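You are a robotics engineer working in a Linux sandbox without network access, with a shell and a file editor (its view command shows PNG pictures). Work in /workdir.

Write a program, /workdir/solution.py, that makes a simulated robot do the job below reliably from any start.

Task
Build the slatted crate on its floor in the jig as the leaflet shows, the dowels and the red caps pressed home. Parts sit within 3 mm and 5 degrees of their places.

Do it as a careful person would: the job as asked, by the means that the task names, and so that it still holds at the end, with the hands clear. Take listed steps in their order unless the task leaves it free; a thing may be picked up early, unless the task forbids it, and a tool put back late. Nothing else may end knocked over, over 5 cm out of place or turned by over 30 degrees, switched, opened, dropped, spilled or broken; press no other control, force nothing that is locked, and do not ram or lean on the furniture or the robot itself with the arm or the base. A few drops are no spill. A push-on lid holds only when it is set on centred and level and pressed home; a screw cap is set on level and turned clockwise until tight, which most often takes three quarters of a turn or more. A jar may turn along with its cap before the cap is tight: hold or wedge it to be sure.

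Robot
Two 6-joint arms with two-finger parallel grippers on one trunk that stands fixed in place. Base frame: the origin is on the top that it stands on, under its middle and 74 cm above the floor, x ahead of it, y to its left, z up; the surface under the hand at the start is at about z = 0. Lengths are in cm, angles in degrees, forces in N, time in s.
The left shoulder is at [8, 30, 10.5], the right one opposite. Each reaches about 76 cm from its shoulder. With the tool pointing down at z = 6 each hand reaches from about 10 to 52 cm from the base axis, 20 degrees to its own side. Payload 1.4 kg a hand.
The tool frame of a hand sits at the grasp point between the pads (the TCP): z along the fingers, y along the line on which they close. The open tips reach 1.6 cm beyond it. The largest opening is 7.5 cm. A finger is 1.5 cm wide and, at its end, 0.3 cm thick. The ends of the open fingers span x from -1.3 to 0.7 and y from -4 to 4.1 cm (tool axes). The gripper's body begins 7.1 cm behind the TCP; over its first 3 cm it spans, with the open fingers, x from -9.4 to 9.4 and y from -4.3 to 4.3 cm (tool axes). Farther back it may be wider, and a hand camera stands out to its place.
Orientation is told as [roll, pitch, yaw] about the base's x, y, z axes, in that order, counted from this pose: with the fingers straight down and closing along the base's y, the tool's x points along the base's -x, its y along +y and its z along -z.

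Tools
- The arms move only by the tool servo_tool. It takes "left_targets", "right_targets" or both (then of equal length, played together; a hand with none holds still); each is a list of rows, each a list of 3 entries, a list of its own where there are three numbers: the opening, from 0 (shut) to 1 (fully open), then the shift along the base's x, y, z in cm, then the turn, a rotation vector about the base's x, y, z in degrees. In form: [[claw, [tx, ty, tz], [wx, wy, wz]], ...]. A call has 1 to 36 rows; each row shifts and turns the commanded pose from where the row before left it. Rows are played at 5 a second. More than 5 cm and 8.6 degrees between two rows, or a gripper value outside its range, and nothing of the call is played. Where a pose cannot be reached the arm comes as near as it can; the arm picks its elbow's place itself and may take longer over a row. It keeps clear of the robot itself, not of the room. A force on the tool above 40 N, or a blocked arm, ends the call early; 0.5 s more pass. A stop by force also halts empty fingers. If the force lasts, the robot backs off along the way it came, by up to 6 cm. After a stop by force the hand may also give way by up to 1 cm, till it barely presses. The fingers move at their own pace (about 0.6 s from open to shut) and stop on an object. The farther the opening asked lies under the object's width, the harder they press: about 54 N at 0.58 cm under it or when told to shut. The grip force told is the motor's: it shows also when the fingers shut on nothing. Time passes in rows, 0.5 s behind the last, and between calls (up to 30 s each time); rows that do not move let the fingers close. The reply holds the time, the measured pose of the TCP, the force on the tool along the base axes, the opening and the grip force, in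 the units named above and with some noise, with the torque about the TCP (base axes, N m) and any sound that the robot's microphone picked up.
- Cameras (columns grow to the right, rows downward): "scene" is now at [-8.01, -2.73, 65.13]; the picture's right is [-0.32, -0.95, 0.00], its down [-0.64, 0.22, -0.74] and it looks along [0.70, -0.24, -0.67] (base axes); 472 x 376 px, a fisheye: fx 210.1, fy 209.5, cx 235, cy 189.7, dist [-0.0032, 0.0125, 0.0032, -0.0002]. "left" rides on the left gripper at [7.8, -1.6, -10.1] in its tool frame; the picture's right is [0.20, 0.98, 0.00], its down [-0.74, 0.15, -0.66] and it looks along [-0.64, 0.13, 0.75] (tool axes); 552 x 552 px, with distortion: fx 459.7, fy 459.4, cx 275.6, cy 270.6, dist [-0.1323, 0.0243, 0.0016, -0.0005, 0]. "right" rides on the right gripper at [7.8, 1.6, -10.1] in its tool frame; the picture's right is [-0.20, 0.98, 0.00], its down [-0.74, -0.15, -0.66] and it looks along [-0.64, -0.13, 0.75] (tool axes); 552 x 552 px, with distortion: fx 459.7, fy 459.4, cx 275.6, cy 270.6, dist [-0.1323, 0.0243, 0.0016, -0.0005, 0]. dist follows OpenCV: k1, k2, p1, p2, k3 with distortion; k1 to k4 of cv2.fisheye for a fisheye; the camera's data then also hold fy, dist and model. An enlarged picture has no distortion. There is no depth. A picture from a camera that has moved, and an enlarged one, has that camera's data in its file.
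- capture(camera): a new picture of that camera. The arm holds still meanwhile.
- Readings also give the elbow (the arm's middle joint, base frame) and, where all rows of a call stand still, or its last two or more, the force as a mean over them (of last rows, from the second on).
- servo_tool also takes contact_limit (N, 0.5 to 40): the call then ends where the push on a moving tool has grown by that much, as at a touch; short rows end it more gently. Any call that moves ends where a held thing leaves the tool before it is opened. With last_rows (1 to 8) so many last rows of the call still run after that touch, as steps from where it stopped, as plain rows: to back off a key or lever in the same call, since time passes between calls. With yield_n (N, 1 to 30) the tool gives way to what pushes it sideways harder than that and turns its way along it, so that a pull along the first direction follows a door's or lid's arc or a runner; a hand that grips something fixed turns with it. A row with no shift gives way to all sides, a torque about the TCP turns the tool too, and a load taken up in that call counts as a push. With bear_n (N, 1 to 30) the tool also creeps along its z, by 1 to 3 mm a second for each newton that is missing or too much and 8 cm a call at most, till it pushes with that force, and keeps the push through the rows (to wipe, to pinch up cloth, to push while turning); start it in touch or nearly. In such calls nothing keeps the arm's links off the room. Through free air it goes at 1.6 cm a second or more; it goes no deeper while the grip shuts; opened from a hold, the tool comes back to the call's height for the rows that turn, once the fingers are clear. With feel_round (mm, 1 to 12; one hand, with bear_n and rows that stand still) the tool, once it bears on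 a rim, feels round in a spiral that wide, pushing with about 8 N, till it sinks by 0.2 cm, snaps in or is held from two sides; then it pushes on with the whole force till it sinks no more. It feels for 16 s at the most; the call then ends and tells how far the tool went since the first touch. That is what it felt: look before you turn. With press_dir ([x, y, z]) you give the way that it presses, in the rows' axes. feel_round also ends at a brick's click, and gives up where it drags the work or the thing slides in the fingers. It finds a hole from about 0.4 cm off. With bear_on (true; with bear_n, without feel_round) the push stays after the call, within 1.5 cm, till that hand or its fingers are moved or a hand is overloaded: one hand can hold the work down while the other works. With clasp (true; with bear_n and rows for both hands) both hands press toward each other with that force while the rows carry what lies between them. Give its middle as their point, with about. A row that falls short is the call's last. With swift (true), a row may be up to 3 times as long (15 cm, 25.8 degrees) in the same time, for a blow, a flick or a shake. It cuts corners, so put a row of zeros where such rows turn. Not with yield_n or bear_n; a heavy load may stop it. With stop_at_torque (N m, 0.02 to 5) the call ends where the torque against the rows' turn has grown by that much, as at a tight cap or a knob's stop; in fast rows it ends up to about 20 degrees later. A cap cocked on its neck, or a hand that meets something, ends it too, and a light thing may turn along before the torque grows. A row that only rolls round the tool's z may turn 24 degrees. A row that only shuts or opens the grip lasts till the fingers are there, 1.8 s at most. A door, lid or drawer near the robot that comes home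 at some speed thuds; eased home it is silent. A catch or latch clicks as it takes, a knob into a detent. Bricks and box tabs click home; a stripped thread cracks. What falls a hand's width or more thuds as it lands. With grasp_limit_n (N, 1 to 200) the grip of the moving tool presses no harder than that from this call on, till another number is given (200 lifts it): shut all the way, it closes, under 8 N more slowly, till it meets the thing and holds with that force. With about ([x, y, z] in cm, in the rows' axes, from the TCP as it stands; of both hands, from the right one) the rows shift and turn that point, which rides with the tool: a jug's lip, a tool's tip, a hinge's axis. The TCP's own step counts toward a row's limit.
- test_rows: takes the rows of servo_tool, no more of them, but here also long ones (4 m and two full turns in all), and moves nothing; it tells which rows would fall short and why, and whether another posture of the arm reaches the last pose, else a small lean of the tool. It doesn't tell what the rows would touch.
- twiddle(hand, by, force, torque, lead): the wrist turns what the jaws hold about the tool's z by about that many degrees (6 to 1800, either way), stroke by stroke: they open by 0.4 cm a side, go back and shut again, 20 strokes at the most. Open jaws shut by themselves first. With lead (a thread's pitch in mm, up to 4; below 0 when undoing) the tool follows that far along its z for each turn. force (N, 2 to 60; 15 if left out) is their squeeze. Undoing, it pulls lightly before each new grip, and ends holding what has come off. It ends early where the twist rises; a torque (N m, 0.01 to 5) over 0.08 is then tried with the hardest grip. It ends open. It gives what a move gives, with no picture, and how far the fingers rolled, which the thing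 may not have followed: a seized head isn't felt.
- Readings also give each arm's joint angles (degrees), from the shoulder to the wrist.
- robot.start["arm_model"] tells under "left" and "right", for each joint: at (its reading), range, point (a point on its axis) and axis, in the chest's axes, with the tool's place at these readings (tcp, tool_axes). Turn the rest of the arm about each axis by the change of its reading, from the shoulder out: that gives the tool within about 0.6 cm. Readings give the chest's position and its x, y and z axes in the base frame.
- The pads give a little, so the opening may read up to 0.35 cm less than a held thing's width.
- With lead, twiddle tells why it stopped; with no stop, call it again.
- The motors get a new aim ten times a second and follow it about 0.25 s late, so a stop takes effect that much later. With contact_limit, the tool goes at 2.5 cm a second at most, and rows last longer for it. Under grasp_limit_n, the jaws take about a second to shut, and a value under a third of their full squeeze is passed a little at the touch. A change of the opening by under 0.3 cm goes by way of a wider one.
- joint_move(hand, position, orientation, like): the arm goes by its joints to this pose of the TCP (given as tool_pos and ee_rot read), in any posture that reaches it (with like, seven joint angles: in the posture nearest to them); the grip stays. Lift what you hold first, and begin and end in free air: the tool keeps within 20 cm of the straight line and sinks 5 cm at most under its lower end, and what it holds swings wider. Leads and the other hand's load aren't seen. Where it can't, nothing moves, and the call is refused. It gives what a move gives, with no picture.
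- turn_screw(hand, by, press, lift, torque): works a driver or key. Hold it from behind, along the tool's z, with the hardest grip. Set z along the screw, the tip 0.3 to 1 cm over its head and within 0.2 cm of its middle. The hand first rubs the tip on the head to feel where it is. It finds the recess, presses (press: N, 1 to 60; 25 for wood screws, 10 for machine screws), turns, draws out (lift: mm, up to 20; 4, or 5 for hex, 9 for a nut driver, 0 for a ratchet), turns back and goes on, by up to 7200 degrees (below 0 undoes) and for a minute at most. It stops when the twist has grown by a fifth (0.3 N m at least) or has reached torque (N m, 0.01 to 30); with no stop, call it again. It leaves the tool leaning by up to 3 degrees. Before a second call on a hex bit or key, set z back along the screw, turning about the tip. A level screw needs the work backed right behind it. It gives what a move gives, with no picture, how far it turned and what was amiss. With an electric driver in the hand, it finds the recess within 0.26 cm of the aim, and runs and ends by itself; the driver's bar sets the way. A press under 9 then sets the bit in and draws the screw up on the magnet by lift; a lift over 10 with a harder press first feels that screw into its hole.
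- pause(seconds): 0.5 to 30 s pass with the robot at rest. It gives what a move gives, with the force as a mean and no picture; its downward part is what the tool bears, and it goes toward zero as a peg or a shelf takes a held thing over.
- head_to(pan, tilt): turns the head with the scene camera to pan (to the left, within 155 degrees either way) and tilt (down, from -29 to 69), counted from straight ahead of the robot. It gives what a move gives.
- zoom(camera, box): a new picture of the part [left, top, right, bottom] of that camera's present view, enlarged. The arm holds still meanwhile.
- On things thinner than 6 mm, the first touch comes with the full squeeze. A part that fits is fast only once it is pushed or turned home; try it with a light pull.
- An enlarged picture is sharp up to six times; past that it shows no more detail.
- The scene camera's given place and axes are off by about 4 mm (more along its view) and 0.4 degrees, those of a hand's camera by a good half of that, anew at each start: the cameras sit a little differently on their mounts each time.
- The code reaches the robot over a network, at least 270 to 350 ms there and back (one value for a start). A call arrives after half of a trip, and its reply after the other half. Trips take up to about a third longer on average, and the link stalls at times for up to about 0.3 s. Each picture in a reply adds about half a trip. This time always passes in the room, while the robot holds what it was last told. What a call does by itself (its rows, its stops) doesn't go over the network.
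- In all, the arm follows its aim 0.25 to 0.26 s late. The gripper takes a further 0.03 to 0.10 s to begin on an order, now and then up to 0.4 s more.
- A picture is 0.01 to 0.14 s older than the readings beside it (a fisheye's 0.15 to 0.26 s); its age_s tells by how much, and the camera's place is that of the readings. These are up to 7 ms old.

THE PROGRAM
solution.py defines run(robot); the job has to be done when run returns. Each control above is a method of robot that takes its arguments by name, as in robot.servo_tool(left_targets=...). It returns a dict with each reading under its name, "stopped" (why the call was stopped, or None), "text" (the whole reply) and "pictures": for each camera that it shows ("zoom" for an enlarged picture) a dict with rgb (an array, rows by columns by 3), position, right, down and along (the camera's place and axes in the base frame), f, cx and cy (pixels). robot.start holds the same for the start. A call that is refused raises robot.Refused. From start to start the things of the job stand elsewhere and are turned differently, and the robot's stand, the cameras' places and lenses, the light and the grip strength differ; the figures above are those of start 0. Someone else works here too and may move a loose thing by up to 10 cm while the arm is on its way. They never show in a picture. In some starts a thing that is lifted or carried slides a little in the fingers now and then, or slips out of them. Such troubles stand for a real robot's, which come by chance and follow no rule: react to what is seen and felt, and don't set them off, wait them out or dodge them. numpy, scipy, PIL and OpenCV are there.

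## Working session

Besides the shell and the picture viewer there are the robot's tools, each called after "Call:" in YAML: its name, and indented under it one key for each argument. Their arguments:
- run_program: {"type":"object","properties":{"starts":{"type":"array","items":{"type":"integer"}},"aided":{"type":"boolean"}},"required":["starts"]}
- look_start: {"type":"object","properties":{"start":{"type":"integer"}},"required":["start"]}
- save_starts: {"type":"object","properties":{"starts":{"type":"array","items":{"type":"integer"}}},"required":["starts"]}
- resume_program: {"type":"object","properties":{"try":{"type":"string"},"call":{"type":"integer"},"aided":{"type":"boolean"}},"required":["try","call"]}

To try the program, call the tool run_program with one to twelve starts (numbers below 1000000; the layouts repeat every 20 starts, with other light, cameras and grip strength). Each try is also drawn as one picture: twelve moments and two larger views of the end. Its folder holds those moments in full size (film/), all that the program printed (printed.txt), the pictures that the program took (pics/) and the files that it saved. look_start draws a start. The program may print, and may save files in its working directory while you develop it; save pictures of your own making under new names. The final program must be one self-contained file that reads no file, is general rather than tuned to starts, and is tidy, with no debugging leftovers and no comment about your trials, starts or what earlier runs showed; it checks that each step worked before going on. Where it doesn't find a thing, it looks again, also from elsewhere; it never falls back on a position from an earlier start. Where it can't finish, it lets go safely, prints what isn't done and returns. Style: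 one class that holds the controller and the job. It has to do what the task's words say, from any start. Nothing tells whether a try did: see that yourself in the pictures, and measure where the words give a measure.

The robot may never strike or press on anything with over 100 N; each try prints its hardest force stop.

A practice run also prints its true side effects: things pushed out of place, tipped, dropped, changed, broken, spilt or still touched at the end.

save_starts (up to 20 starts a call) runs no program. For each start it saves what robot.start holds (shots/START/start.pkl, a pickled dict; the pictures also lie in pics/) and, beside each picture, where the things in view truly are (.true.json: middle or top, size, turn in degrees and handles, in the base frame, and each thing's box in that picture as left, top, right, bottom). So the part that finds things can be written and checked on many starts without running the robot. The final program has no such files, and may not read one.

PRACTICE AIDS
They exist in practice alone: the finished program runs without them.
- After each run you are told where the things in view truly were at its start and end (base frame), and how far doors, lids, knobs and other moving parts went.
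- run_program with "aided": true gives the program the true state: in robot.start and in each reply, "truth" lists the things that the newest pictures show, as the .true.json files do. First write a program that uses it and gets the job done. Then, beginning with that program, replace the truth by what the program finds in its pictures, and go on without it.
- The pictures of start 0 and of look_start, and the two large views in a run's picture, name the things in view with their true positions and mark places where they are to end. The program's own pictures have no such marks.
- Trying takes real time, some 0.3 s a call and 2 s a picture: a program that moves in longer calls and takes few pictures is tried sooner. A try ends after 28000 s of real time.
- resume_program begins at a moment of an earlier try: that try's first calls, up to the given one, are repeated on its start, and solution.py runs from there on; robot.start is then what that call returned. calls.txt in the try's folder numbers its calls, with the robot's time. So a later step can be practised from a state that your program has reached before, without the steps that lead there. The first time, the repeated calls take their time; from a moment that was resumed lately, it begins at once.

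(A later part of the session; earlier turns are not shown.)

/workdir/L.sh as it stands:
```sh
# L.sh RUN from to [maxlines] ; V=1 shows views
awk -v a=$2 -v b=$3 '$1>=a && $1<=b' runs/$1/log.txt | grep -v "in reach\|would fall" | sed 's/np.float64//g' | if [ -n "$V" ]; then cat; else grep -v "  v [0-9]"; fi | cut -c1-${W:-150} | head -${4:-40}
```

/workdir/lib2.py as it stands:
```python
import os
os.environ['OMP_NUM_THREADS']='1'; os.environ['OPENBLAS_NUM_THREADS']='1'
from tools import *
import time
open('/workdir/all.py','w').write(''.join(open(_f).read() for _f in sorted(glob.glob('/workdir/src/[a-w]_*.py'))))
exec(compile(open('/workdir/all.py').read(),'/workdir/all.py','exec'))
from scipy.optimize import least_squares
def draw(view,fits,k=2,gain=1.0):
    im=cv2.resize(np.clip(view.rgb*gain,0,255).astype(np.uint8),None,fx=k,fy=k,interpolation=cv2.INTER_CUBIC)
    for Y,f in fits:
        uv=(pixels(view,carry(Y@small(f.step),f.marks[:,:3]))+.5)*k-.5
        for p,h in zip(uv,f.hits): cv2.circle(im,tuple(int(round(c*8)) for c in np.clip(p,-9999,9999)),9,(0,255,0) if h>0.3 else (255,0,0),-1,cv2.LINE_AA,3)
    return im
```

```bash
cd /workdir; V=1 W=190 sh L.sh 037_start817 554 581 20; ls runs/037_start817/pics | sed -n '1,400p' | awk -F_ '$1>=555 && $1<=582' | tr '\n' ' '; cat vv.py
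```

```text
554    slow plan_fetch 6
554 pick left cap [19.1 36.3  0. ] cost 0.7 gap 4.4 at [-0.2  0.1  2.2] pitch/roll [15.  -0.1] q [-22. -29. 149.  49.  99.  32.]
559     v 559 l f0:67 s4:11X59 g5:57 l6:80 g7:72 l8:78 l11:74 | d12[0,-1,0] d13[0,0,0] d14[-1,1,0] d15[-1,0,0]
560 SETBACK the cap isn't where it was @ get fetch pick check_lying
560 locate cap [19.1 36.3  0. ]
562     v 562 s f0:77 g5:79 l6:83 g7:79 l8:83 l9:83 l11:75 h17:80 c18:85 c19:83 | d12[0,-1,0] d13[0,0,0] d14[-1,1,0] d15[-1,0,0]
564     v 564 l f0:71 s4:11X57 c18:84 | d12[0,-1,0] d13[0,0,0] d14[-1,1,0] d15[-1,0,0]
564   located cap 13.798701093926026 [19.1 36.3 -0. ] [1. 0. 0.] [-0. -0.  1.] 0.5621173891688426
574    slow plan_fetch 6
574 pick left cap [19.1 36.3  0. ] cost 0.8 gap 4.4 at [0.  0.3 2.2] pitch/roll [15.  -0.1] q [-24. -28. 148.  52.  79. -52.]
580     v 580 l f0:74 s2:40X22 h3:64 s4:14/9X60 g5:51 | d12[0,-1,0] d13[0,0,0] d14[-1,1,0] d15[-1,0,0]
581 SETBACK the cap isn't where it was @ get fetch pick check_lying
581 locate cap [19.1 36.3  0. ]
555_left.json 555_left.png 556_zoom.json 556_zoom.png 561_left.json 561_left.png 569_zoom.json 569_zoom.png 571_left.json 571_left.png 575_zoom.json 575_zoom.png 577_left.json 577_left.png 579_left.json 579_left.png # vv.py RUN n1 n2 ... [kind=cap] [half=70] [raw] : logged views with fitted marks
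from lib2 import *
def vv(run,ns,kind=None,half=70,raw=False,cols=3,size=500,out='/workdir/v/a.png'):
    d=rundir(run); V={v[0]:v for v in pickle.load(open(d+'/views.pkl','rb'))}; fs=picfiles(d); ims=[]
    for n in ns:
        _,k,c,F=V[n]; view=make_view(loadpic(fs[k])); H,W=view.rgb.shape[:2]
        c0=np.array([W/2,H/2]); h=max(W,H)/2
        if kind:
            C=[x for x in F if x[0]==kind]
            if C:
                P=[pixels(view,carry(x[1],x[2])).mean(0) for x in C]; c0=min(P,key=lambda p:size_(p-[W/2,H/2])); h=half
        z=size/(2*h); M=np.array([[z,0,size/2-z*c0[0]],[0,z,size/2-z*c0[1]]])
        im=cv2.warpAffine(view.rgb,M,(size,size),flags=cv2.INTER_CUBIC)
        if not raw:
            for name,Y,m,hits,s,Y0 in F:
                uv=pixels(view,carry(Y,m))@M[:,:2].T+M[:,2]
                for p,hh in zip(uv,hits): cv2.circle(im,tuple(int(round(c*8)) for c in np.clip(p,-9999,9999)),8,((0,255,0) if s else (0,200,255)) if hh>0.3 else (255,0,255),-1,cv2.LINE_AA,3)
        ims.append(im)
    sheet(ims,out,cols,labels=[f'{n} {V[n][2]}' for n in ns])
size_=size
if __name__=='__main__':
    kw=dict(a.split('=') for a in sys.argv[2:] if '=' in a); kw={k:(int(v) if v.isdigit() else v) for k,v in kw.items()}
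    vv(sys.argv[1],[int(a) for a in sys.argv[2:] if a.isdigit()],**kw)
```

```bash
cd /workdir; cat src/k_model.py
```

```text
# ---------------------------------------------------------------- the controller and the job

FOOT_TILT = -1.0 * DEG
OFFSET_SPREAD = np.array([0.45, 0.4, 0.5, 2.6, 1.5, 2.7]) * DEG
SAG = np.array([0, 0.012, 0.0, 0.033, 0.06, 0.07]) * DEG          # per cm of the hand's lever
SAG_SPREAD = np.array([0, 0.006, 0.008, 0.02, 0.025, 0.08]) * DEG
BACKLASH = np.array([-0.16, -0.02, 0, 0, -0.09, -0.04]) * DEG
WOBBLE_SPREAD = np.array([0.09, 0.04, 0.05, 0.09, 0.09, 0.09]) * DEG
LEAST_STEP = np.array([0.04, 0.05, 0.06, 0.08, 0.1, 0.13]) * DEG
COMMAND_SPREAD = np.repeat([0.1, 0.2 * DEG], 3)
JOINT_REACH = np.array([40, 40, 35, 25, 20, 14])                  # about how far each joint swings things
PARKED = np.array([-110, 26, 40, 76, 90, 0]) * DEG
TURNED_IN = np.array([39, 29, 41, 76, 90, 0]) * DEG
CALIBRATION_POSES = [(40, 30, 22, 0, 18), (60, 24, 20, 55, 8), (20, 22, 20, 70, 10),
                     (-5, 20, 20, -75, 5), (10, 33, 21, -45, 22), (-45, 17, 20, 10, -3)]
DETOURS = np.array([[0, -5, 0, 0, 0, 0], [0, -12, 0, 0, 0, 0], [0, -25, 0, 0, 0, 0], [0, -10, 8, 0, 0, 0],
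                    [0, -25, 15, 0, 0, 0], [0, -6, -10, 5, 0, 0], [0, -15, -25, 10, 0, 0]]) * DEG
UNCHARTED = balls_at(np.r_[lattice((12, -90, 10), (60, 90, 10), 4), lattice((54, -90, 14), (54, 90, 30), 4)], 3.0)
APPROACHES = [(0, 6.5, 0), (0, 5, 0), (1.5, 5.5, 6), (3, 5, 0), (2, 5, 12), (5, 3, 0), (0, 3.5, 0), (4, 4, 8)]
LOST = 4                                                          # so many pictures in a row miss a lost part
TRIES = 8
SETBACKS = (RuntimeError, ValueError, TypeError, LookupError)
HOVER, BITE, RAISED = 0.27, 0.46, 1.25                            # over and past a mouth; a bar's far end over its own
ASIDES = np.r_[np.zeros((2, 3)), 0.13 * circle(4)]                # where a part is tried round a mouth


class CrateBuilder:
    def __init__(self, robot):
        self.robot = robot
        self.reading = robot.start
        self.state, self.covariance = np.zeros(0), np.zeros((0, 0))
        self.frames = []
        self.arms = {hand: self.new_arm(hand) for hand in SIDE}
        self.parked_balls = {hand: own_balls(link_poses(arm.told, PARKED)) for hand, arm in self.arms.items()}
        self.head = self.new_frame(None, np.eye(4), 0, 0)
        self.head.wide_view = make_view(robot.start["pictures"]["scene"])
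        self.head.camera = self.new_frame(self.head, np.eye(4), (0.3, 0.3, 0.5), 0.45 * DEG)
        self.things, self.lost = [], []
        self.floor = None
        self.fixtures = [block((-99, -199, -9), (99, 199, -0.6))]
        self.furniture = stand_balls()
        self.clutter = UNCHARTED
        self.unsafe = None
        self.album, self.chart = [], new_chart()
        self.cache = {}
        self.todo, self.dowels = leaflet(), {}
        self.attempt, self.snapped = None, False
        self.chance = np.random.default_rng(0)

    # ------------------------------------------------------------ the model of the scene

    def new_state(self, spread, mean=0.0):
        at = slice(len(self.state), len(self.state) + len(spread))
        self.state = np.r_[self.state, mean + np.zeros(len(spread))]
        self.covariance = np.pad(self.covariance, (0, len(spread)))
        self.covariance[at, at] = np.diag(np.square(spread))
        return at

    def new_frame(self, parent, T, shift, angle):
        frame = Record(at=self.new_state(np.zeros(6)), parent=parent, T=T.copy(), hand=None, table=None)
        self.loosen(frame, shift, angle)
        self.frames.append(frame)
        return frame

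    def new_arm(self, hand):
        """An arm as it truly stands; under `told` it is as its motors take it to be."""
        start, told = self.told_pose(hand), Record(hand=hand, parent=Record(T=pose(p=FOOT[hand])), offset=0)
        foot = self.new_frame(None, hinge(1, FOOT_TILT, FOOT[hand]), (2, 1, 0.5), (0.25 * DEG, 0.45 * DEG, 0))
        arm = Record(hand=hand, told=told, parent=foot, q=joints_for(told, start), sense=np.zeros(6), command=start,
                     opening=FULL_GAP, gap=FULL_GAP, offset=np.zeros(6), load=None, width=0.0,
                     doubts=0, shunned=[])
        arm.at = self.new_state(np.r_[OFFSET_SPREAD, SAG_SPREAD, np.full(6, 0.04 * DEG), WOBBLE_SPREAD],
                                np.r_[np.zeros(6), SAG, BACKLASH, np.zeros(6)])
        arm.camera = self.new_frame(arm, CAMERA_MOUNT[hand], (0.15, 0.15, 0.3), 0.22 * DEG)
        self.pin(arm, None, start, 0.15, 10.0)
        return arm

    def new_thing(self, kind, T, shift, angle, parent=None):
        thing = self.new_frame(parent, T, shift, angle)
        thing.shape, thing.sightings, thing.missed = SHAPES[kind], 0, 0
        thing.fitted, thing.place, thing.sockets = False, None, {}
        self.things.append(thing)
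        return thing

    def forget(self, thing):
        self.things = [other for other in self.things if other is not thing]
        self.frames = [frame for frame in self.frames if frame is not thing]
        if thing.at.stop == len(self.state):
            rest = slice(thing.at.start)
            self.state, self.covariance = self.state[rest], self.covariance[rest, rest]

    @contextmanager
    def supposing(self):
        """What is entered in the model meanwhile is taken back afterwards."""
        kept = self.state.copy(), self.covariance.copy(), list(self.frames), list(self.things)
        poses = [frame.T for frame in self.frames]
        try:
            yield
        finally:
            self.state, self.covariance, self.frames, self.things = kept
            for frame, T in zip(self.frames, poses):
                frame.T = T

    def loosen(self, frame, shift, angle, anew=False, axes=np.eye(3), pivot=ORIGIN):
        """Admits that a frame may have moved this much; anew, it forgets what was known of it."""
        if anew:
            self.covariance[frame.at], self.covariance[:, frame.at] = 0, 0
        root = twist_map(pose(axes, pivot)) * np.r_[shift * np.ones(3), angle * np.ones(3)]
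        self.covariance[frame.at, frame.at] += root @ root.T

    def attach(self, thing, parent, T, shift, angle):
        """From now on the thing rides with this parent, from the pose T in the base frame."""
        thing.parent, thing.T = parent, inverse(self.where(parent)) @ T
        self.loosen(thing, shift, angle, anew=True, axes=T[:3, :3].T)

    def error_map(self, arm, q, sense):
        """How an arm's part of the state adds to its joint readings."""
        links = link_poses(arm, q)
        weight = levers(arm, links, carry(links[6], (-3, 0, -10)))
        return np.c_[np.eye(6), np.diag(weight), np.diag(sense), np.eye(6)]

    def true_joints(self, arm):
        return arm.q + self.error_map(arm, arm.q, arm.sense) @ self.state[arm.at]

    def where(self, frame):
        """The pose of a thing, a camera or an arm's tool in the base frame."""
        if frame is None:
            return np.eye(4)
        if frame.hand:
            return tool_pose(frame, self.true_joints(frame))
        return self.where(frame.parent) @ frame.T

    def sensitivity(self, frame):
        """How that pose moves with each number of the state."""
        W = np.zeros((6, len(self.state)))
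        while frame is not None:
            if frame.hand:
                twists = joint_twists(frame, link_poses(frame, self.true_joints(frame)))
                W[:, frame.at] = twists @ self.error_map(frame, frame.q, frame.sense)
            else:
                W[:, frame.at] = twist_map(self.where(frame))
            frame = frame.parent
        return W

    def relation(self, frame, origin):
        """A frame's pose as seen from another, its sensitivity to the state, and its covariance."""
        T = self.where(frame)
        H = twist_map(inverse(T)) @ (self.sensitivity(frame) - self.sensitivity(origin))
        return inverse(self.where(origin)) @ T, H, H @ self.covariance @ H.T

    def correct(self, fit, H):
        basis, triangle = np.linalg.qr(fit.rows)
        spread = triangle @ H @ self.covariance
        gain = np.linalg.solve(spread @ (triangle @ H).T + np.eye(len(spread)), spread).T
        self.state += gain @ (basis.T @ fit.target)
        self.covariance -= gain @ spread
        self.covariance = (self.covariance + self.covariance.T) / 2
        for frame in self.frames:
            frame.T = frame.T @ small(self.state[frame.at])
            self.state[frame.at] = 0

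    def pin(self, frame, origin, T, shift, angle):
        """Corrects the model by a frame's pose T as seen from another, known within this shift and angle."""
        Y, H, _ = self.relation(frame, origin)
        rows = np.diag(1 / np.r_[shift * np.ones(3), angle * np.ones(3)])
        self.correct(Record(rows=rows, target=rows @ as_step(inverse(Y) @ T)), H)

    def tie(self, thing, point, dowel):
        """Corrects the model by a dowel running through this point of a thing."""
        Y, H, _ = self.relation(thing, dowel)
        rows = Y[:2, :3] @ np.c_[np.eye(3), np.cross(point, np.eye(3))] / HOLE_PLAY
        self.correct(Record(rows=rows, target=-carry(Y, point)[:2] / HOLE_PLAY), H)

    def note_joints(self, arm, q):
        """Takes new joint readings; the farther the arm went, the less its last wobble tells.

        `sense` tells where each motor stands within its gear's play, from -1 to 1.
        """
        play = np.maximum(-self.state[arm.at][12:18], 0.06 * DEG)
        sense = np.clip(arm.sense + (q - arm.q) / play, -1, 1)
        keep = math.exp(-size(q - arm.q) / (25 * DEG))
        wobble = slice(arm.at.stop - 6, arm.at.stop)
        self.state[wobble] *= keep
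        self.covariance[wobble] *= keep
        self.covariance[:, wobble] *= keep
        shaken = 0.2 * np.minimum(play, size(q - arm.q)) * (1 + np.abs(sense - arm.sense) / 2)
        self.covariance[wobble, wobble] += np.diag((1 - keep ** 2) * WOBBLE_SPREAD ** 2 + shaken ** 2)
        arm.q, arm.sense = q, sense
        arm.offset = self.true_joints(arm) - q

    def told_pose(self, hand):
        R = Rotation.from_euler("xyz", self.reading[hand + "_ee_rot"], degrees=True).as_matrix()
        return pose(R, self.reading[hand + "_tool_pos"]) @ POINT_DOWN

    def robot_screen(self, camera):
        """The arms as a solid, grown enough to cover all that they may hide from this camera."""
        pieces = []
        for hand, arm in self.arms.items():
            links = body_poses(arm, self.true_joints(arm))
            hand_solid = placed(gripper(hand, round(arm.gap, 1)).solid, links[6])
            if camera is arm.camera:
                pieces += [grown(hand_solid[:-2], 0.12), grown(arm_solid(links), 0.8)]
            else:
                pieces += [grown(hand_solid, 0.25), grown(arm_solid(links), 0.8)]
        return np.concatenate(pieces)

    def attend(self, view):
        """Turns to a picture, and frees what was worked out from the last one."""
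        if view.camera is self.head.camera:
            self.head.T = view.told
        if view.cache is not self.cache:
            self.cache.clear()
            self.cache = view.cache

    def solids(self, margin, without=None):
        things = [placed(thing.shape.solid, self.where(thing)) for thing in self.things if thing is not without]
        return grown(np.concatenate(things + self.fixtures), margin)

    def sight(self, view, thing, need=0.25):
        """Corrects the model by what a picture shows of a thing.

        Returns the fit if it was seen, False if it is missing, None if the picture can't tell.
        """
        self.attend(view)
        Y, H, covariance = self.relation(thing, view.camera)
        if not in_frame(view, pixels(view, carry(Y, thing.shape.balls[::5, :3]))).any():
            return None
        screen = placed(np.r_[view.screen, self.solids(0.11, thing)], inverse(self.where(view.camera)))

        def marks_at(Y):
            eye = inverse(Y)[:3, 3]
            marks = shown_marks(view, Y, outline(thing.shape, eye, view.focal[0]), screen)
            return marks[~hidden(thing.shape.solid, eye, marks[:, :3], -0.03)] if thing.shape.edges else marks

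        fit = fit_outline(view, Y, covariance, marks_at)
        if fit is None:
            return None
        seen = fit.support > need + 2 / len(fit.marks) and fit.surprise < 30
        seen = seen and (thing.fitted or ends_agree(thing.shape, fit))
        if seen:
            self.correct(fit, H)
            self.update_view(view)
        view.fits.append((thing, Y, Record(step=fit.step, marks=fit.marks[:, :3].astype(np.float16), hits=fit.hits.astype(np.float16), support=fit.support, surprise=fit.surprise), seen))  #DEV
        in_hand = thing.parent is view.camera.parent
        return fit if seen else False if len(fit.marks) > 28 or in_hand else None

    def adopt_likeliest(self, thing, views, suppose, hurdles):
        """Adopts that supposition under which the pictures show a thing best, over its hurdle; True if they do."""
        def worth(supposition):
            suppose(supposition)
            fits = [self.sight(view, thing, hurdles[supposition]) for view in views]
            return sum((fit.hits - hurdles[supposition]).sum() for fit in fits if fit)

        worths = {}
        for supposition in hurdles:
            with self.supposing():
                worths[supposition] = worth(supposition) - 50 * hurdles[supposition]
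        self.say("  likeliest", [(key, round(worths[key])) for key in sorted(worths, key=worths.get)[:-6:-1]])  #DEV
        return worth(max(worths, key=worths.get)) > 4

    def update_view(self, view):
        T = self.where(view.camera)
        if view.camera.parent.hand:
            view.screen = placed(view.screen, T @ inverse(view.T))
        view.T = T

    def register(self, view):
        """Places a camera roughly, by all things in its picture at once. False if they don't fit."""
        self.attend(view)
        Y, H, covariance = self.relation(self.floor, view.camera)

        def marks_at(Y):
            lines = []
            for thing in self.things:
                T = inverse(self.floor.T) @ self.where(thing)
                lines += [np.c_[carry(T, line[:, :3]), line[:, 3:] @ T[:3, :3].T]
                          for line in outline(thing.shape, inverse(Y @ T)[:3, 3], view.focal[0])]
            return shown_marks(view, Y, lines, placed(view.screen, inverse(view.T)))

        fit = fit_outline(view, Y, covariance, marks_at)
        if fit is None or fit.support < 0.5 or len(fit.marks) < 80:
            return False
        self.correct(Record(rows=fit.rows / 12, target=fit.target / 12), H)
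        self.update_view(view)
        return True

    def sight_fingers(self, view, arm):
        """Places a hand's camera by the tips of its open fingers."""
        Y, H, covariance = self.relation(arm, arm.camera)
        fit = fit_outline(view, Y, covariance, lambda Y: shown_marks(view, Y, finger_outline(), view.screen[:0]))
        if fit.support > 0.4:
            self.correct(fit, H)
            view.T = self.where(view.camera)
            view.screen = self.robot_screen(view.camera)
```

```bash
cd /workdir; python vv.py 037_start817 559 564 580 562 cols=2 size=550
```

```text
(no output)
```

View /workdir/v/a.png

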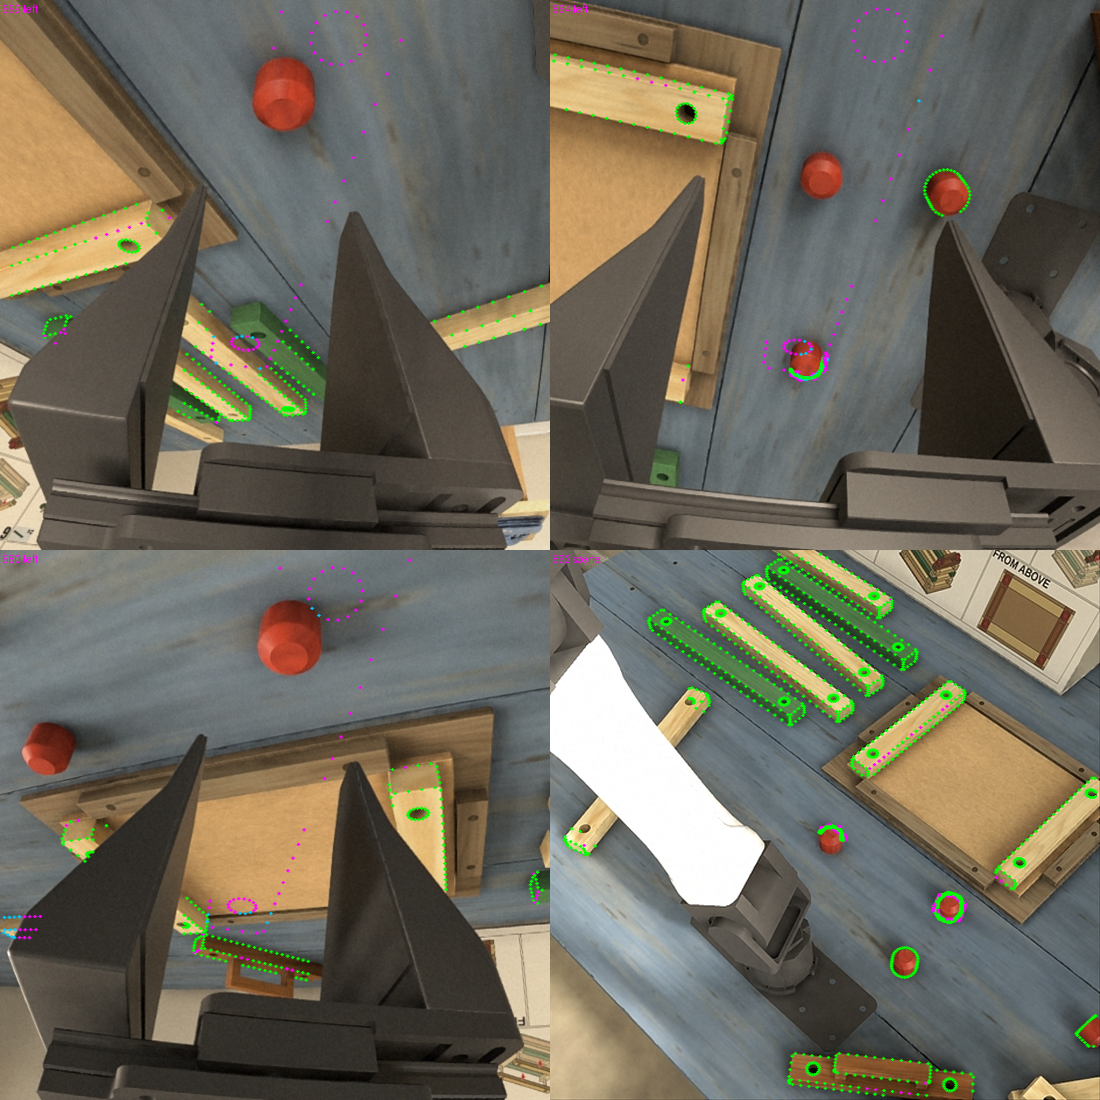

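```bash
cd /workdir; cat src/m_look.py; V=1 W=190 sh L.sh 037_start817 383 776 400 | grep -o "v [0-9]* [slr] .*s4:[^ ]*" | sed 's/ [a-z][0-9]*:[^ ]* .*s4/ s4/' | tr '\n' ';' | cut -c1-1800
```

```text
    # ------------------------------------------------------------ looking

    def adopt(self, picture, camera):
        view = make_view(picture)
        view.camera = camera
        if camera is self.head.camera:
            self.head.T = view.told
        else:
            arm = camera.parent
            self.note_joints(arm, joints_for(arm.told, view.told @ inverse(CAMERA_MOUNT[arm.hand])))
        view.T, view.screen = self.where(camera), self.robot_screen(camera)
        view.fits = []  #DEV
        return view

    def hand_view(self, arm):
        return self.adopt(self.ask("capture", camera=arm.hand)["pictures"][arm.hand], arm.camera)

    def turn_head(self, pan, tilt):
        self.ask("head_to", pan=float(np.clip(pan / DEG, -100, 100)), tilt=float(np.clip(tilt / DEG, 30, 66)))
        self.head.wide_view = make_view(self.ask("capture", camera="scene")["pictures"]["scene"])

    def zoom(self, direction, half):
        """An enlarged picture of the scene camera: this many pixels each way round a direction."""
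        wide = self.head.wide_view
        centre = pixels(wide, direction @ wide.told[:3, :3])
        centre = np.clip(centre, half, np.array(wide.rgb.shape[1::-1]) - half)
        reply = self.ask("zoom", camera="scene", box=[int(edge) for edge in np.r_[centre - half, centre + half]])
        return self.adopt(reply["pictures"]["zoom"], self.head.camera)

    def scene_view(self, point, radius):
        """An enlarged picture of what lies within a radius of a point."""
        line = point - self.head.wide_view.told[:3, 3]
        if unit(line) @ self.head.wide_view.told[:3, 2] < math.cos(25 * DEG):
            self.turn_head(heading(line), math.asin(-unit(line)[2]))
            line = point - self.head.wide_view.told[:3, 3]
        return self.zoom(line, int(np.clip(self.head.wide_view.focal[0] * radius / size(line), 40, 90)))

    def study(self, view, *done):
        """Corrects the model by all other things in a picture, and notes loose ones that aren't in their place."""
        for thing in self.things:
            if not any(thing is other for other in done):
                seen = self.sight(view, thing, 0.35)
                if seen is not None and thing.parent is None and not thing.fitted:
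                    thing.sightings += bool(seen)
                    thing.missed = 0 if seen else thing.missed + 1
                    if thing.missed == 2:
                        self.loosen_lying(thing, 0.4, 2 * DEG)
        view.T = self.where(view.camera)
        return view

    def viewpoint(self, arm, points, distances, elevations, crosswise=None):
        """Joint angles from which a hand's camera has a good view of some points, best across a given heading."""
        hand, other, target = arm.hand, self.arms[OTHER[arm.hand]], points.mean(0)
        links = body_poses(other, self.true_joints(other))
        balls = np.r_[self.obstacles(), arm_balls(other, links) + [0, 0, 0, 3]]
        if other.load:
            balls = np.r_[balls, carry_balls(self.where(other.load), other.load.shape.balls) + [0, 0, 0, 3]]
        screen = np.concatenate([arm_solid(links), placed(gripper(other.hand, round(other.gap, 1)).solid, links[6])])
        now, options = self.true_joints(arm), []
        mounts = [hinge(2, k * 30 * DEG) @ hinge(0, -11 * DEG) @ inverse(CAMERA_MOUNT[hand]) for k in range(12)]
        for azimuth, elevation in itertools.product(np.arange(24) * 15 * DEG, np.array(elevations) * DEG):
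            frame = hinge(2, azimuth, target) @ hinge(1, math.pi / 2 + elevation)
            for distance, mount in itertools.product(distances, mounts):
                options.append(joints_for(arm, shifted(frame, -distance * frame[:3, 2]) @ mount))
        options = [now] + [q for q in options if q is not None and joint_room(arm, q) > 4 * DEG and q[1] > -40 * DEG
                           and abs(q[4] - math.pi / 2) < 55 * DEG and q[1:4].sum() > 115 * DEG]

        def first_cost(q):
            line = target - carry(tool_pose(arm, q), CAMERA_MOUNT[hand][:3, 3])
            along = 0 if crosswise is None else abs(math.cos(heading(line) - crosswise))
            return size(line) / 25 + along + min(size((q - now) * JOINT_REACH) / 4, 0.4) + size(q - now) / 10

        best, least = None, np.inf
        for cost, q in sorted(((first_cost(q), q) for q in options), key=lambda entry: entry[0]):
            if cost >= least:
                break
            tool = tool_pose(arm, q)
            camera = tool @ CAMERA_MOUNT[hand]
            rays = carry(inverse(camera), points)
            own = np.r_[placed(gripper(hand, FULL_GAP).solid[:-2], tool), arm_solid(body_poses(arm, q))[:2]]
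            shown = np.abs(rays[:, :2]).max(1) < 0.58 * rays[:, 2]
            shown &= ~hidden(np.r_[screen, own], camera[:3, 3], points, 0.3)
            cost += 3 * (1 - shown.mean())
            if shown.mean() > 0.4 and cost < least and self.room(arm, q, FULL_GAP, balls) > 2:
                best, least = q, cost
        return best

    def post(self, arm, points, distances=(22, 30, 40), elevations=(35, 50, 65), crosswise=None):
        """Takes an empty hand to where its camera sees the points. False if there is no such place."""
        q = self.viewpoint(arm, points, distances, elevations, crosswise)
        stations = None if q is None else self.route(arm, q, FULL_GAP, 1.6, 25)
        if stations is not None and (size(q - stations[0]) > 1e-6 or arm.opening < FULL_GAP):
            self.go_along(arm, stations, FULL_GAP)
        return stations is not None

    # ------------------------------------------------------------ finding the parts

    def loose(self, kind):
        return [thing for thing in self.things if thing.shape.name == kind and not thing.fitted]

    def wanting(self):
        """The kinds of which fewer are known than the crate takes."""
        known, needed = [thing.shape.name for thing in self.things], [place.kind for place in leaflet()]
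        return {kind for kind in needed if known.count(kind) < needed.count(kind)}

    def sweep(self, side):
        """Enlarged pictures of the table to the left (1), ahead (0) or to the right (-1)."""
        self.turn_head(55 * side * DEG, 52 * DEG)
        tiles = [(45 * side, 40), (75 * side, 40), (40 * side, 64), (80 * side, 62)]
        tiles = tiles if side else [(-15, 40), (15, 40), (0, 64)]
        return [self.zoom((hinge(2, pan * DEG) @ hinge(1, tilt * DEG))[:3, 0], 55) for pan, tilt in tiles]

    def survey(self):
        """Finds the floor, the rack and the loose parts, and calibrates cameras and arms on them."""
        for hand, arm in self.arms.items():
            self.sight_fingers(self.hand_view(arm), arm)
            T = self.where(arm)
            self.glide(arm, aimed(T[:3, 3] + 11 * EZ, heading(T[:3, 3] - FOOT[hand]), 30 * DEG), 1.5, learn=0)
            self.persist(self.park, arm)
        views = [view for side in (0, 1, -1) for view in self.sweep(side)]
        self.head.camera.table = table_tint(views)
        self.find_floor(views)
        for view in views:
            self.take_stock(view)
        for hand, arm in self.arms.items():
            self.persist(self.travel, arm, TURNED_IN)
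            for view in self.sweep(SIDE[hand]):
                self.take_stock(view)
            self.persist(self.calibrate, arm)
            self.persist(self.park, arm)
        self.persist(self.find_rack)
        self.persist(self.search, [])
        self.chart_surroundings()
        self.album, self.chart = [], None

    def find_floor(self, views):
        """Enters the crate's floor, and places the scene camera by seeing it with the head turned either way."""
        for y in (0, 25, -25, 50, -50):
            chart = new_chart()
            for view in views:
                add_to_chart(chart, view)
            T = chart_floor(chart)
            if T is not None:
                self.floor = self.new_thing("floor", T, (1.5, 1.5, 0.02), (0.002, 0.002, 2 * DEG))
                if self.sight(self.scene_view(T[:3, 3], 20), self.floor, 0.5):
                    break
                self.forget(self.floor)
            views = [self.scene_view(np.array([35, y, FLOOR_TOP]), 30)]
        else:
            raise RuntimeError("the crate's floor is nowhere to be seen")
        self.floor.fitted = True
        centre = self.floor.T[:3, 3]
        for aside in (-45 * DEG, 45 * DEG):
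            self.turn_head(heading(centre + 13 * EX) + aside, 55 * DEG)
            self.study(self.zoom(centre - self.head.wide_view.told[:3, 3], 55))

    def calibrate(self, arm):
        """Looks at the table from postures that differ in every joint, then at the floor if that showed too little."""
        views = []

        def look():
            views.append(self.hand_view(arm))
            self.sight_fingers(views[-1], arm)
            arm.camera.table = table_tint(views)
            if self.register(views[-1]) or sum(view.camera is arm.camera for view in self.album) > 1:
                self.take_stock(views[-1])

        for swing, out, height, yaw, pitch in CALIBRATION_POSES:
            swing, yaw = -SIDE[arm.hand] * DEG * np.array([swing, swing + yaw])
            T = aimed(carry(hinge(2, swing, FOOT[arm.hand]), (out, 0, height)), yaw, pitch * DEG)
            self.travel(arm, within_stops(arm, joints_for(arm, T), 7 * DEG))
            look()
        for crosswise in np.array([90, 0, 45, 135]) * DEG:
            if sum(view.camera is arm.camera for view in self.album) > 2:
                return
            if self.post(arm, self.on_floor(SOCKETS), crosswise=crosswise):
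                look()
        raise RuntimeError(f"the {arm.hand} hand's camera doesn't show the parts")

    def take_stock(self, view):
        """Studies a picture, keeps it, and enters the wanted parts that it shows in place of any that it belies."""
        self.album.append(self.study(view))
        for thing in [thing for thing in self.things if thing.missed > thing.sightings]:
            self.forget(thing)
        if self.wanting() - {"dowel"}:
            add_to_chart(self.chart, view, [self.solids(0.0)])
            camera = view.T
            for kind, T in chart_bars(self.chart, self.wanting()) + chart_caps(self.chart):
                self.try_part(view, kind, T, camera)

    def try_part(self, view, kind, T, camera):
        """Enters a wanted part that seems to lie at T to a camera at that pose, if its outline fits there."""
        if kind in self.wanting() and clearance(self.solids(0.0), carry_balls(T, SHAPES[kind].balls)) > -0.9:
            thing = self.new_thing(kind, T, 0, 0)
            self.loosen(thing, (3, 3, 0.01), (0.001, 0.001, 10 * DEG), axes=T[:3, :3].T)
            self.pin(thing, view.camera, inverse(camera) @ T, 0.4, 2.5 * DEG)
            if not self.sight(view, thing, 0.57 if len(self.album) < 40 else 0.5):
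                self.forget(thing)

    def find_rack(self):
        """Enters the dowels, once a hand sees all four from the side where the pictures suggest a row of rods."""
        chart = new_chart()
        for view in self.album:
            add_rods(chart, view)
        for attempt in range(6):
            T = chart_rack(chart)
            if T is None:
                break
            feet = carry(T, np.outer(RACK_HOLES, EX) + RACK_FOOT * EZ)
            arm = self.nearest_arms(T[:3, 3])[attempt % 3 // 2]
            self.park(self.arms[OTHER[arm.hand]])
            if not self.post(arm, np.r_[feet + 4 * EZ, feet + 13 * EZ], (28, 36), (25, 35, 45),
                             heading(T[:3, 0]) + attempt * (-1) ** attempt * 15 * DEG):
                continue
            view = self.hand_view(arm)
            self.take_stock(view)
            add_rods(chart, view)
            rack = self.new_frame(None, chart_rack(chart), (0.7, 0.7, 0.02), (0, 0, 5 * DEG))
            dowels = [self.new_thing("dowel", pose(p=(x, 0, RACK_FOOT)), (0.05, 0.05, 0), (0.02, 0.02, 0), rack)
                      for x in RACK_HOLES]
            if sum(bool(self.sight(view, dowel, 0.45)) for dowel in dowels) > 2:
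                self.study(self.scene_view(T[:3, 3] + 7 * EZ, 16))
                self.add_fixture(rack.T, [RACK_BOX])
                return
            for frame in (*reversed(dowels), rack):
                self.forget(frame)
        raise RuntimeError("the dowels are nowhere to be seen")

    def add_fixture(self, T, boxes):
        self.fixtures += [placed(block(*box), T) for box in boxes]
        self.furniture = np.concatenate([self.furniture] + [carry_balls(T, box_balls(*box)) for box in boxes])

    def nearest_arms(self, point):
        return sorted(self.arms.values(), key=lambda arm: size(point - FOOT[arm.hand]))

    def search(self, looked):
        """Looks with the hands for what is still wanted: at stray holes and where no picture has shown the table."""
        chart, charted, centre = new_chart(), 0, self.floor.T[:3, 3]
        spots = lattice((-4, -80, 1), (64, 80, 1), 4)
        for _ in range(5):
            if not self.wanting():
                return
            for view in self.album[charted:]:
                add_to_chart(chart, view, [self.solids(0.2)])
            charted = len(self.album)
            around = spots[:, None] + lattice((-4, -4, 0), (4, 4, 0), 2)
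            tints = read_chart(chart.tint, around)
            known = KDTree(self.obstacles()[:-len(self.clutter), :2]).query(around[..., :2])[0] < 2.5
            worth = 6 * np.clip(read_chart(cv2.dilate(chart.holes, disc(3)), spots) - 0.72, 0, 1)
            worth += (np.isnan(tints[..., 0]) & ~known).mean(1) - size(spots - centre) / 60
            worth -= sum(2.4 * (size(spots - spot) < 10) for spot in (*looked[-3:], *FOOT.values(), centre))
            worth -= sum(0.6 * (size(spots - spot) < 10) for spot in looked)
            looked.append(spots[worth.argmax()])
            for arm in self.nearest_arms(looked[-1]):
                self.park(self.arms[OTHER[arm.hand]])
                area = looked[-1] + lattice((-12, -12, 0), (12, 12, 0), 4)
                if self.post(arm, area, (30, 37, 45), (45, 60, 75), crosswise=len(looked)):
                    self.take_stock(self.hand_view(arm))
                    break
        if self.wanting():
            raise RuntimeError("parts are missing: " + ", ".join(sorted(self.wanting())))

    def chart_surroundings(self):
        """Notes what else stands on the table, and where there is bare table to put a part down."""
        self.add_fixture(self.floor.T, JIG_BOXES)
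        chart = new_chart()
        for view in sorted(self.album, key=lambda view: view.camera is self.head.camera):
            add_to_chart(chart, view, [self.solids(0.3)])
        balls = chart_clutter(chart)
        parts = np.concatenate([carry(self.where(thing), thing.shape.balls[:, :3]) for thing in self.things])
        near = KDTree(np.r_[parts[:, :2], self.furniture[:, :2]])
        self.clutter = np.r_[balls[(near.query(balls[:, :2])[0] > 2.3) & (balls[:, 0] > -6)],
                             chart_backdrop(chart, self.floor.T[0, 3] + 15)]
        spots = lattice((-10, -90, 0), (66, 90, 0), 1.0)
        tints = read_chart(chart.barest, spots)
        bare = has_colour(tints, "table") | (near.query(spots[:, :2])[0] < 3.5)
        bare |= np.isnan(tints[:, 0]) & (elbow_room(spots) < 10) & (spots[:, 0] > -6)
        self.unsafe = spots[~ndimage.binary_closing(bare.reshape(-1, 181), iterations=2).ravel()]

v 420 l s4:16X58;v 425 l s4:8X58;v 443 l s4:7X59;v 446 l s4:12X57;v 461 l s4:9X57;v 472 l s4:8X57;v 481 l s4:13X59;v 493 l s4:18X46;v 506 l s4:2X57;v 515 l s4:5X57;v 533 l s4:8X57;v 538 l s4:5X57;v 540 l s4:10X57;v 559 l s4:11X59;v 564 l s4:11X57;v 580 l s4:14/9X60;v 585 l s4:10X57;v 598 l s4:17X54;v 603 l s4:11X57;v 615 l s4:9X58;v 620 l s4:9X58;v 621 l s4:10X53;v 622 l s4:9X57;v 643 l s4:11X56;v 648 l s4:11X57;v 658 l s4:14X59;v 663 l s4:10X57;v 670 l s4:10X58;v 675 l s4:10X57;v 685 l s4:1X57;v 716 l s4:11X57;v 717 l s4:10X57;v 718 l s4:11X57;v 727 l s4:14X57;v 746 l s4:17X20;v 747 r s4:29X44;v 748 s s4:15X75;v 755 l s4:11X22;v 756 r s4:33X42;v 757 s s4:15X70;v 760 l s4:11X24;v 767 l s4:16X27;v 768 r s4:30X28;v 769 s s4:18X68;v 774 s s4:11X62;v 775 l s4:29/14X58;v 776 r s4:12X17;
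```

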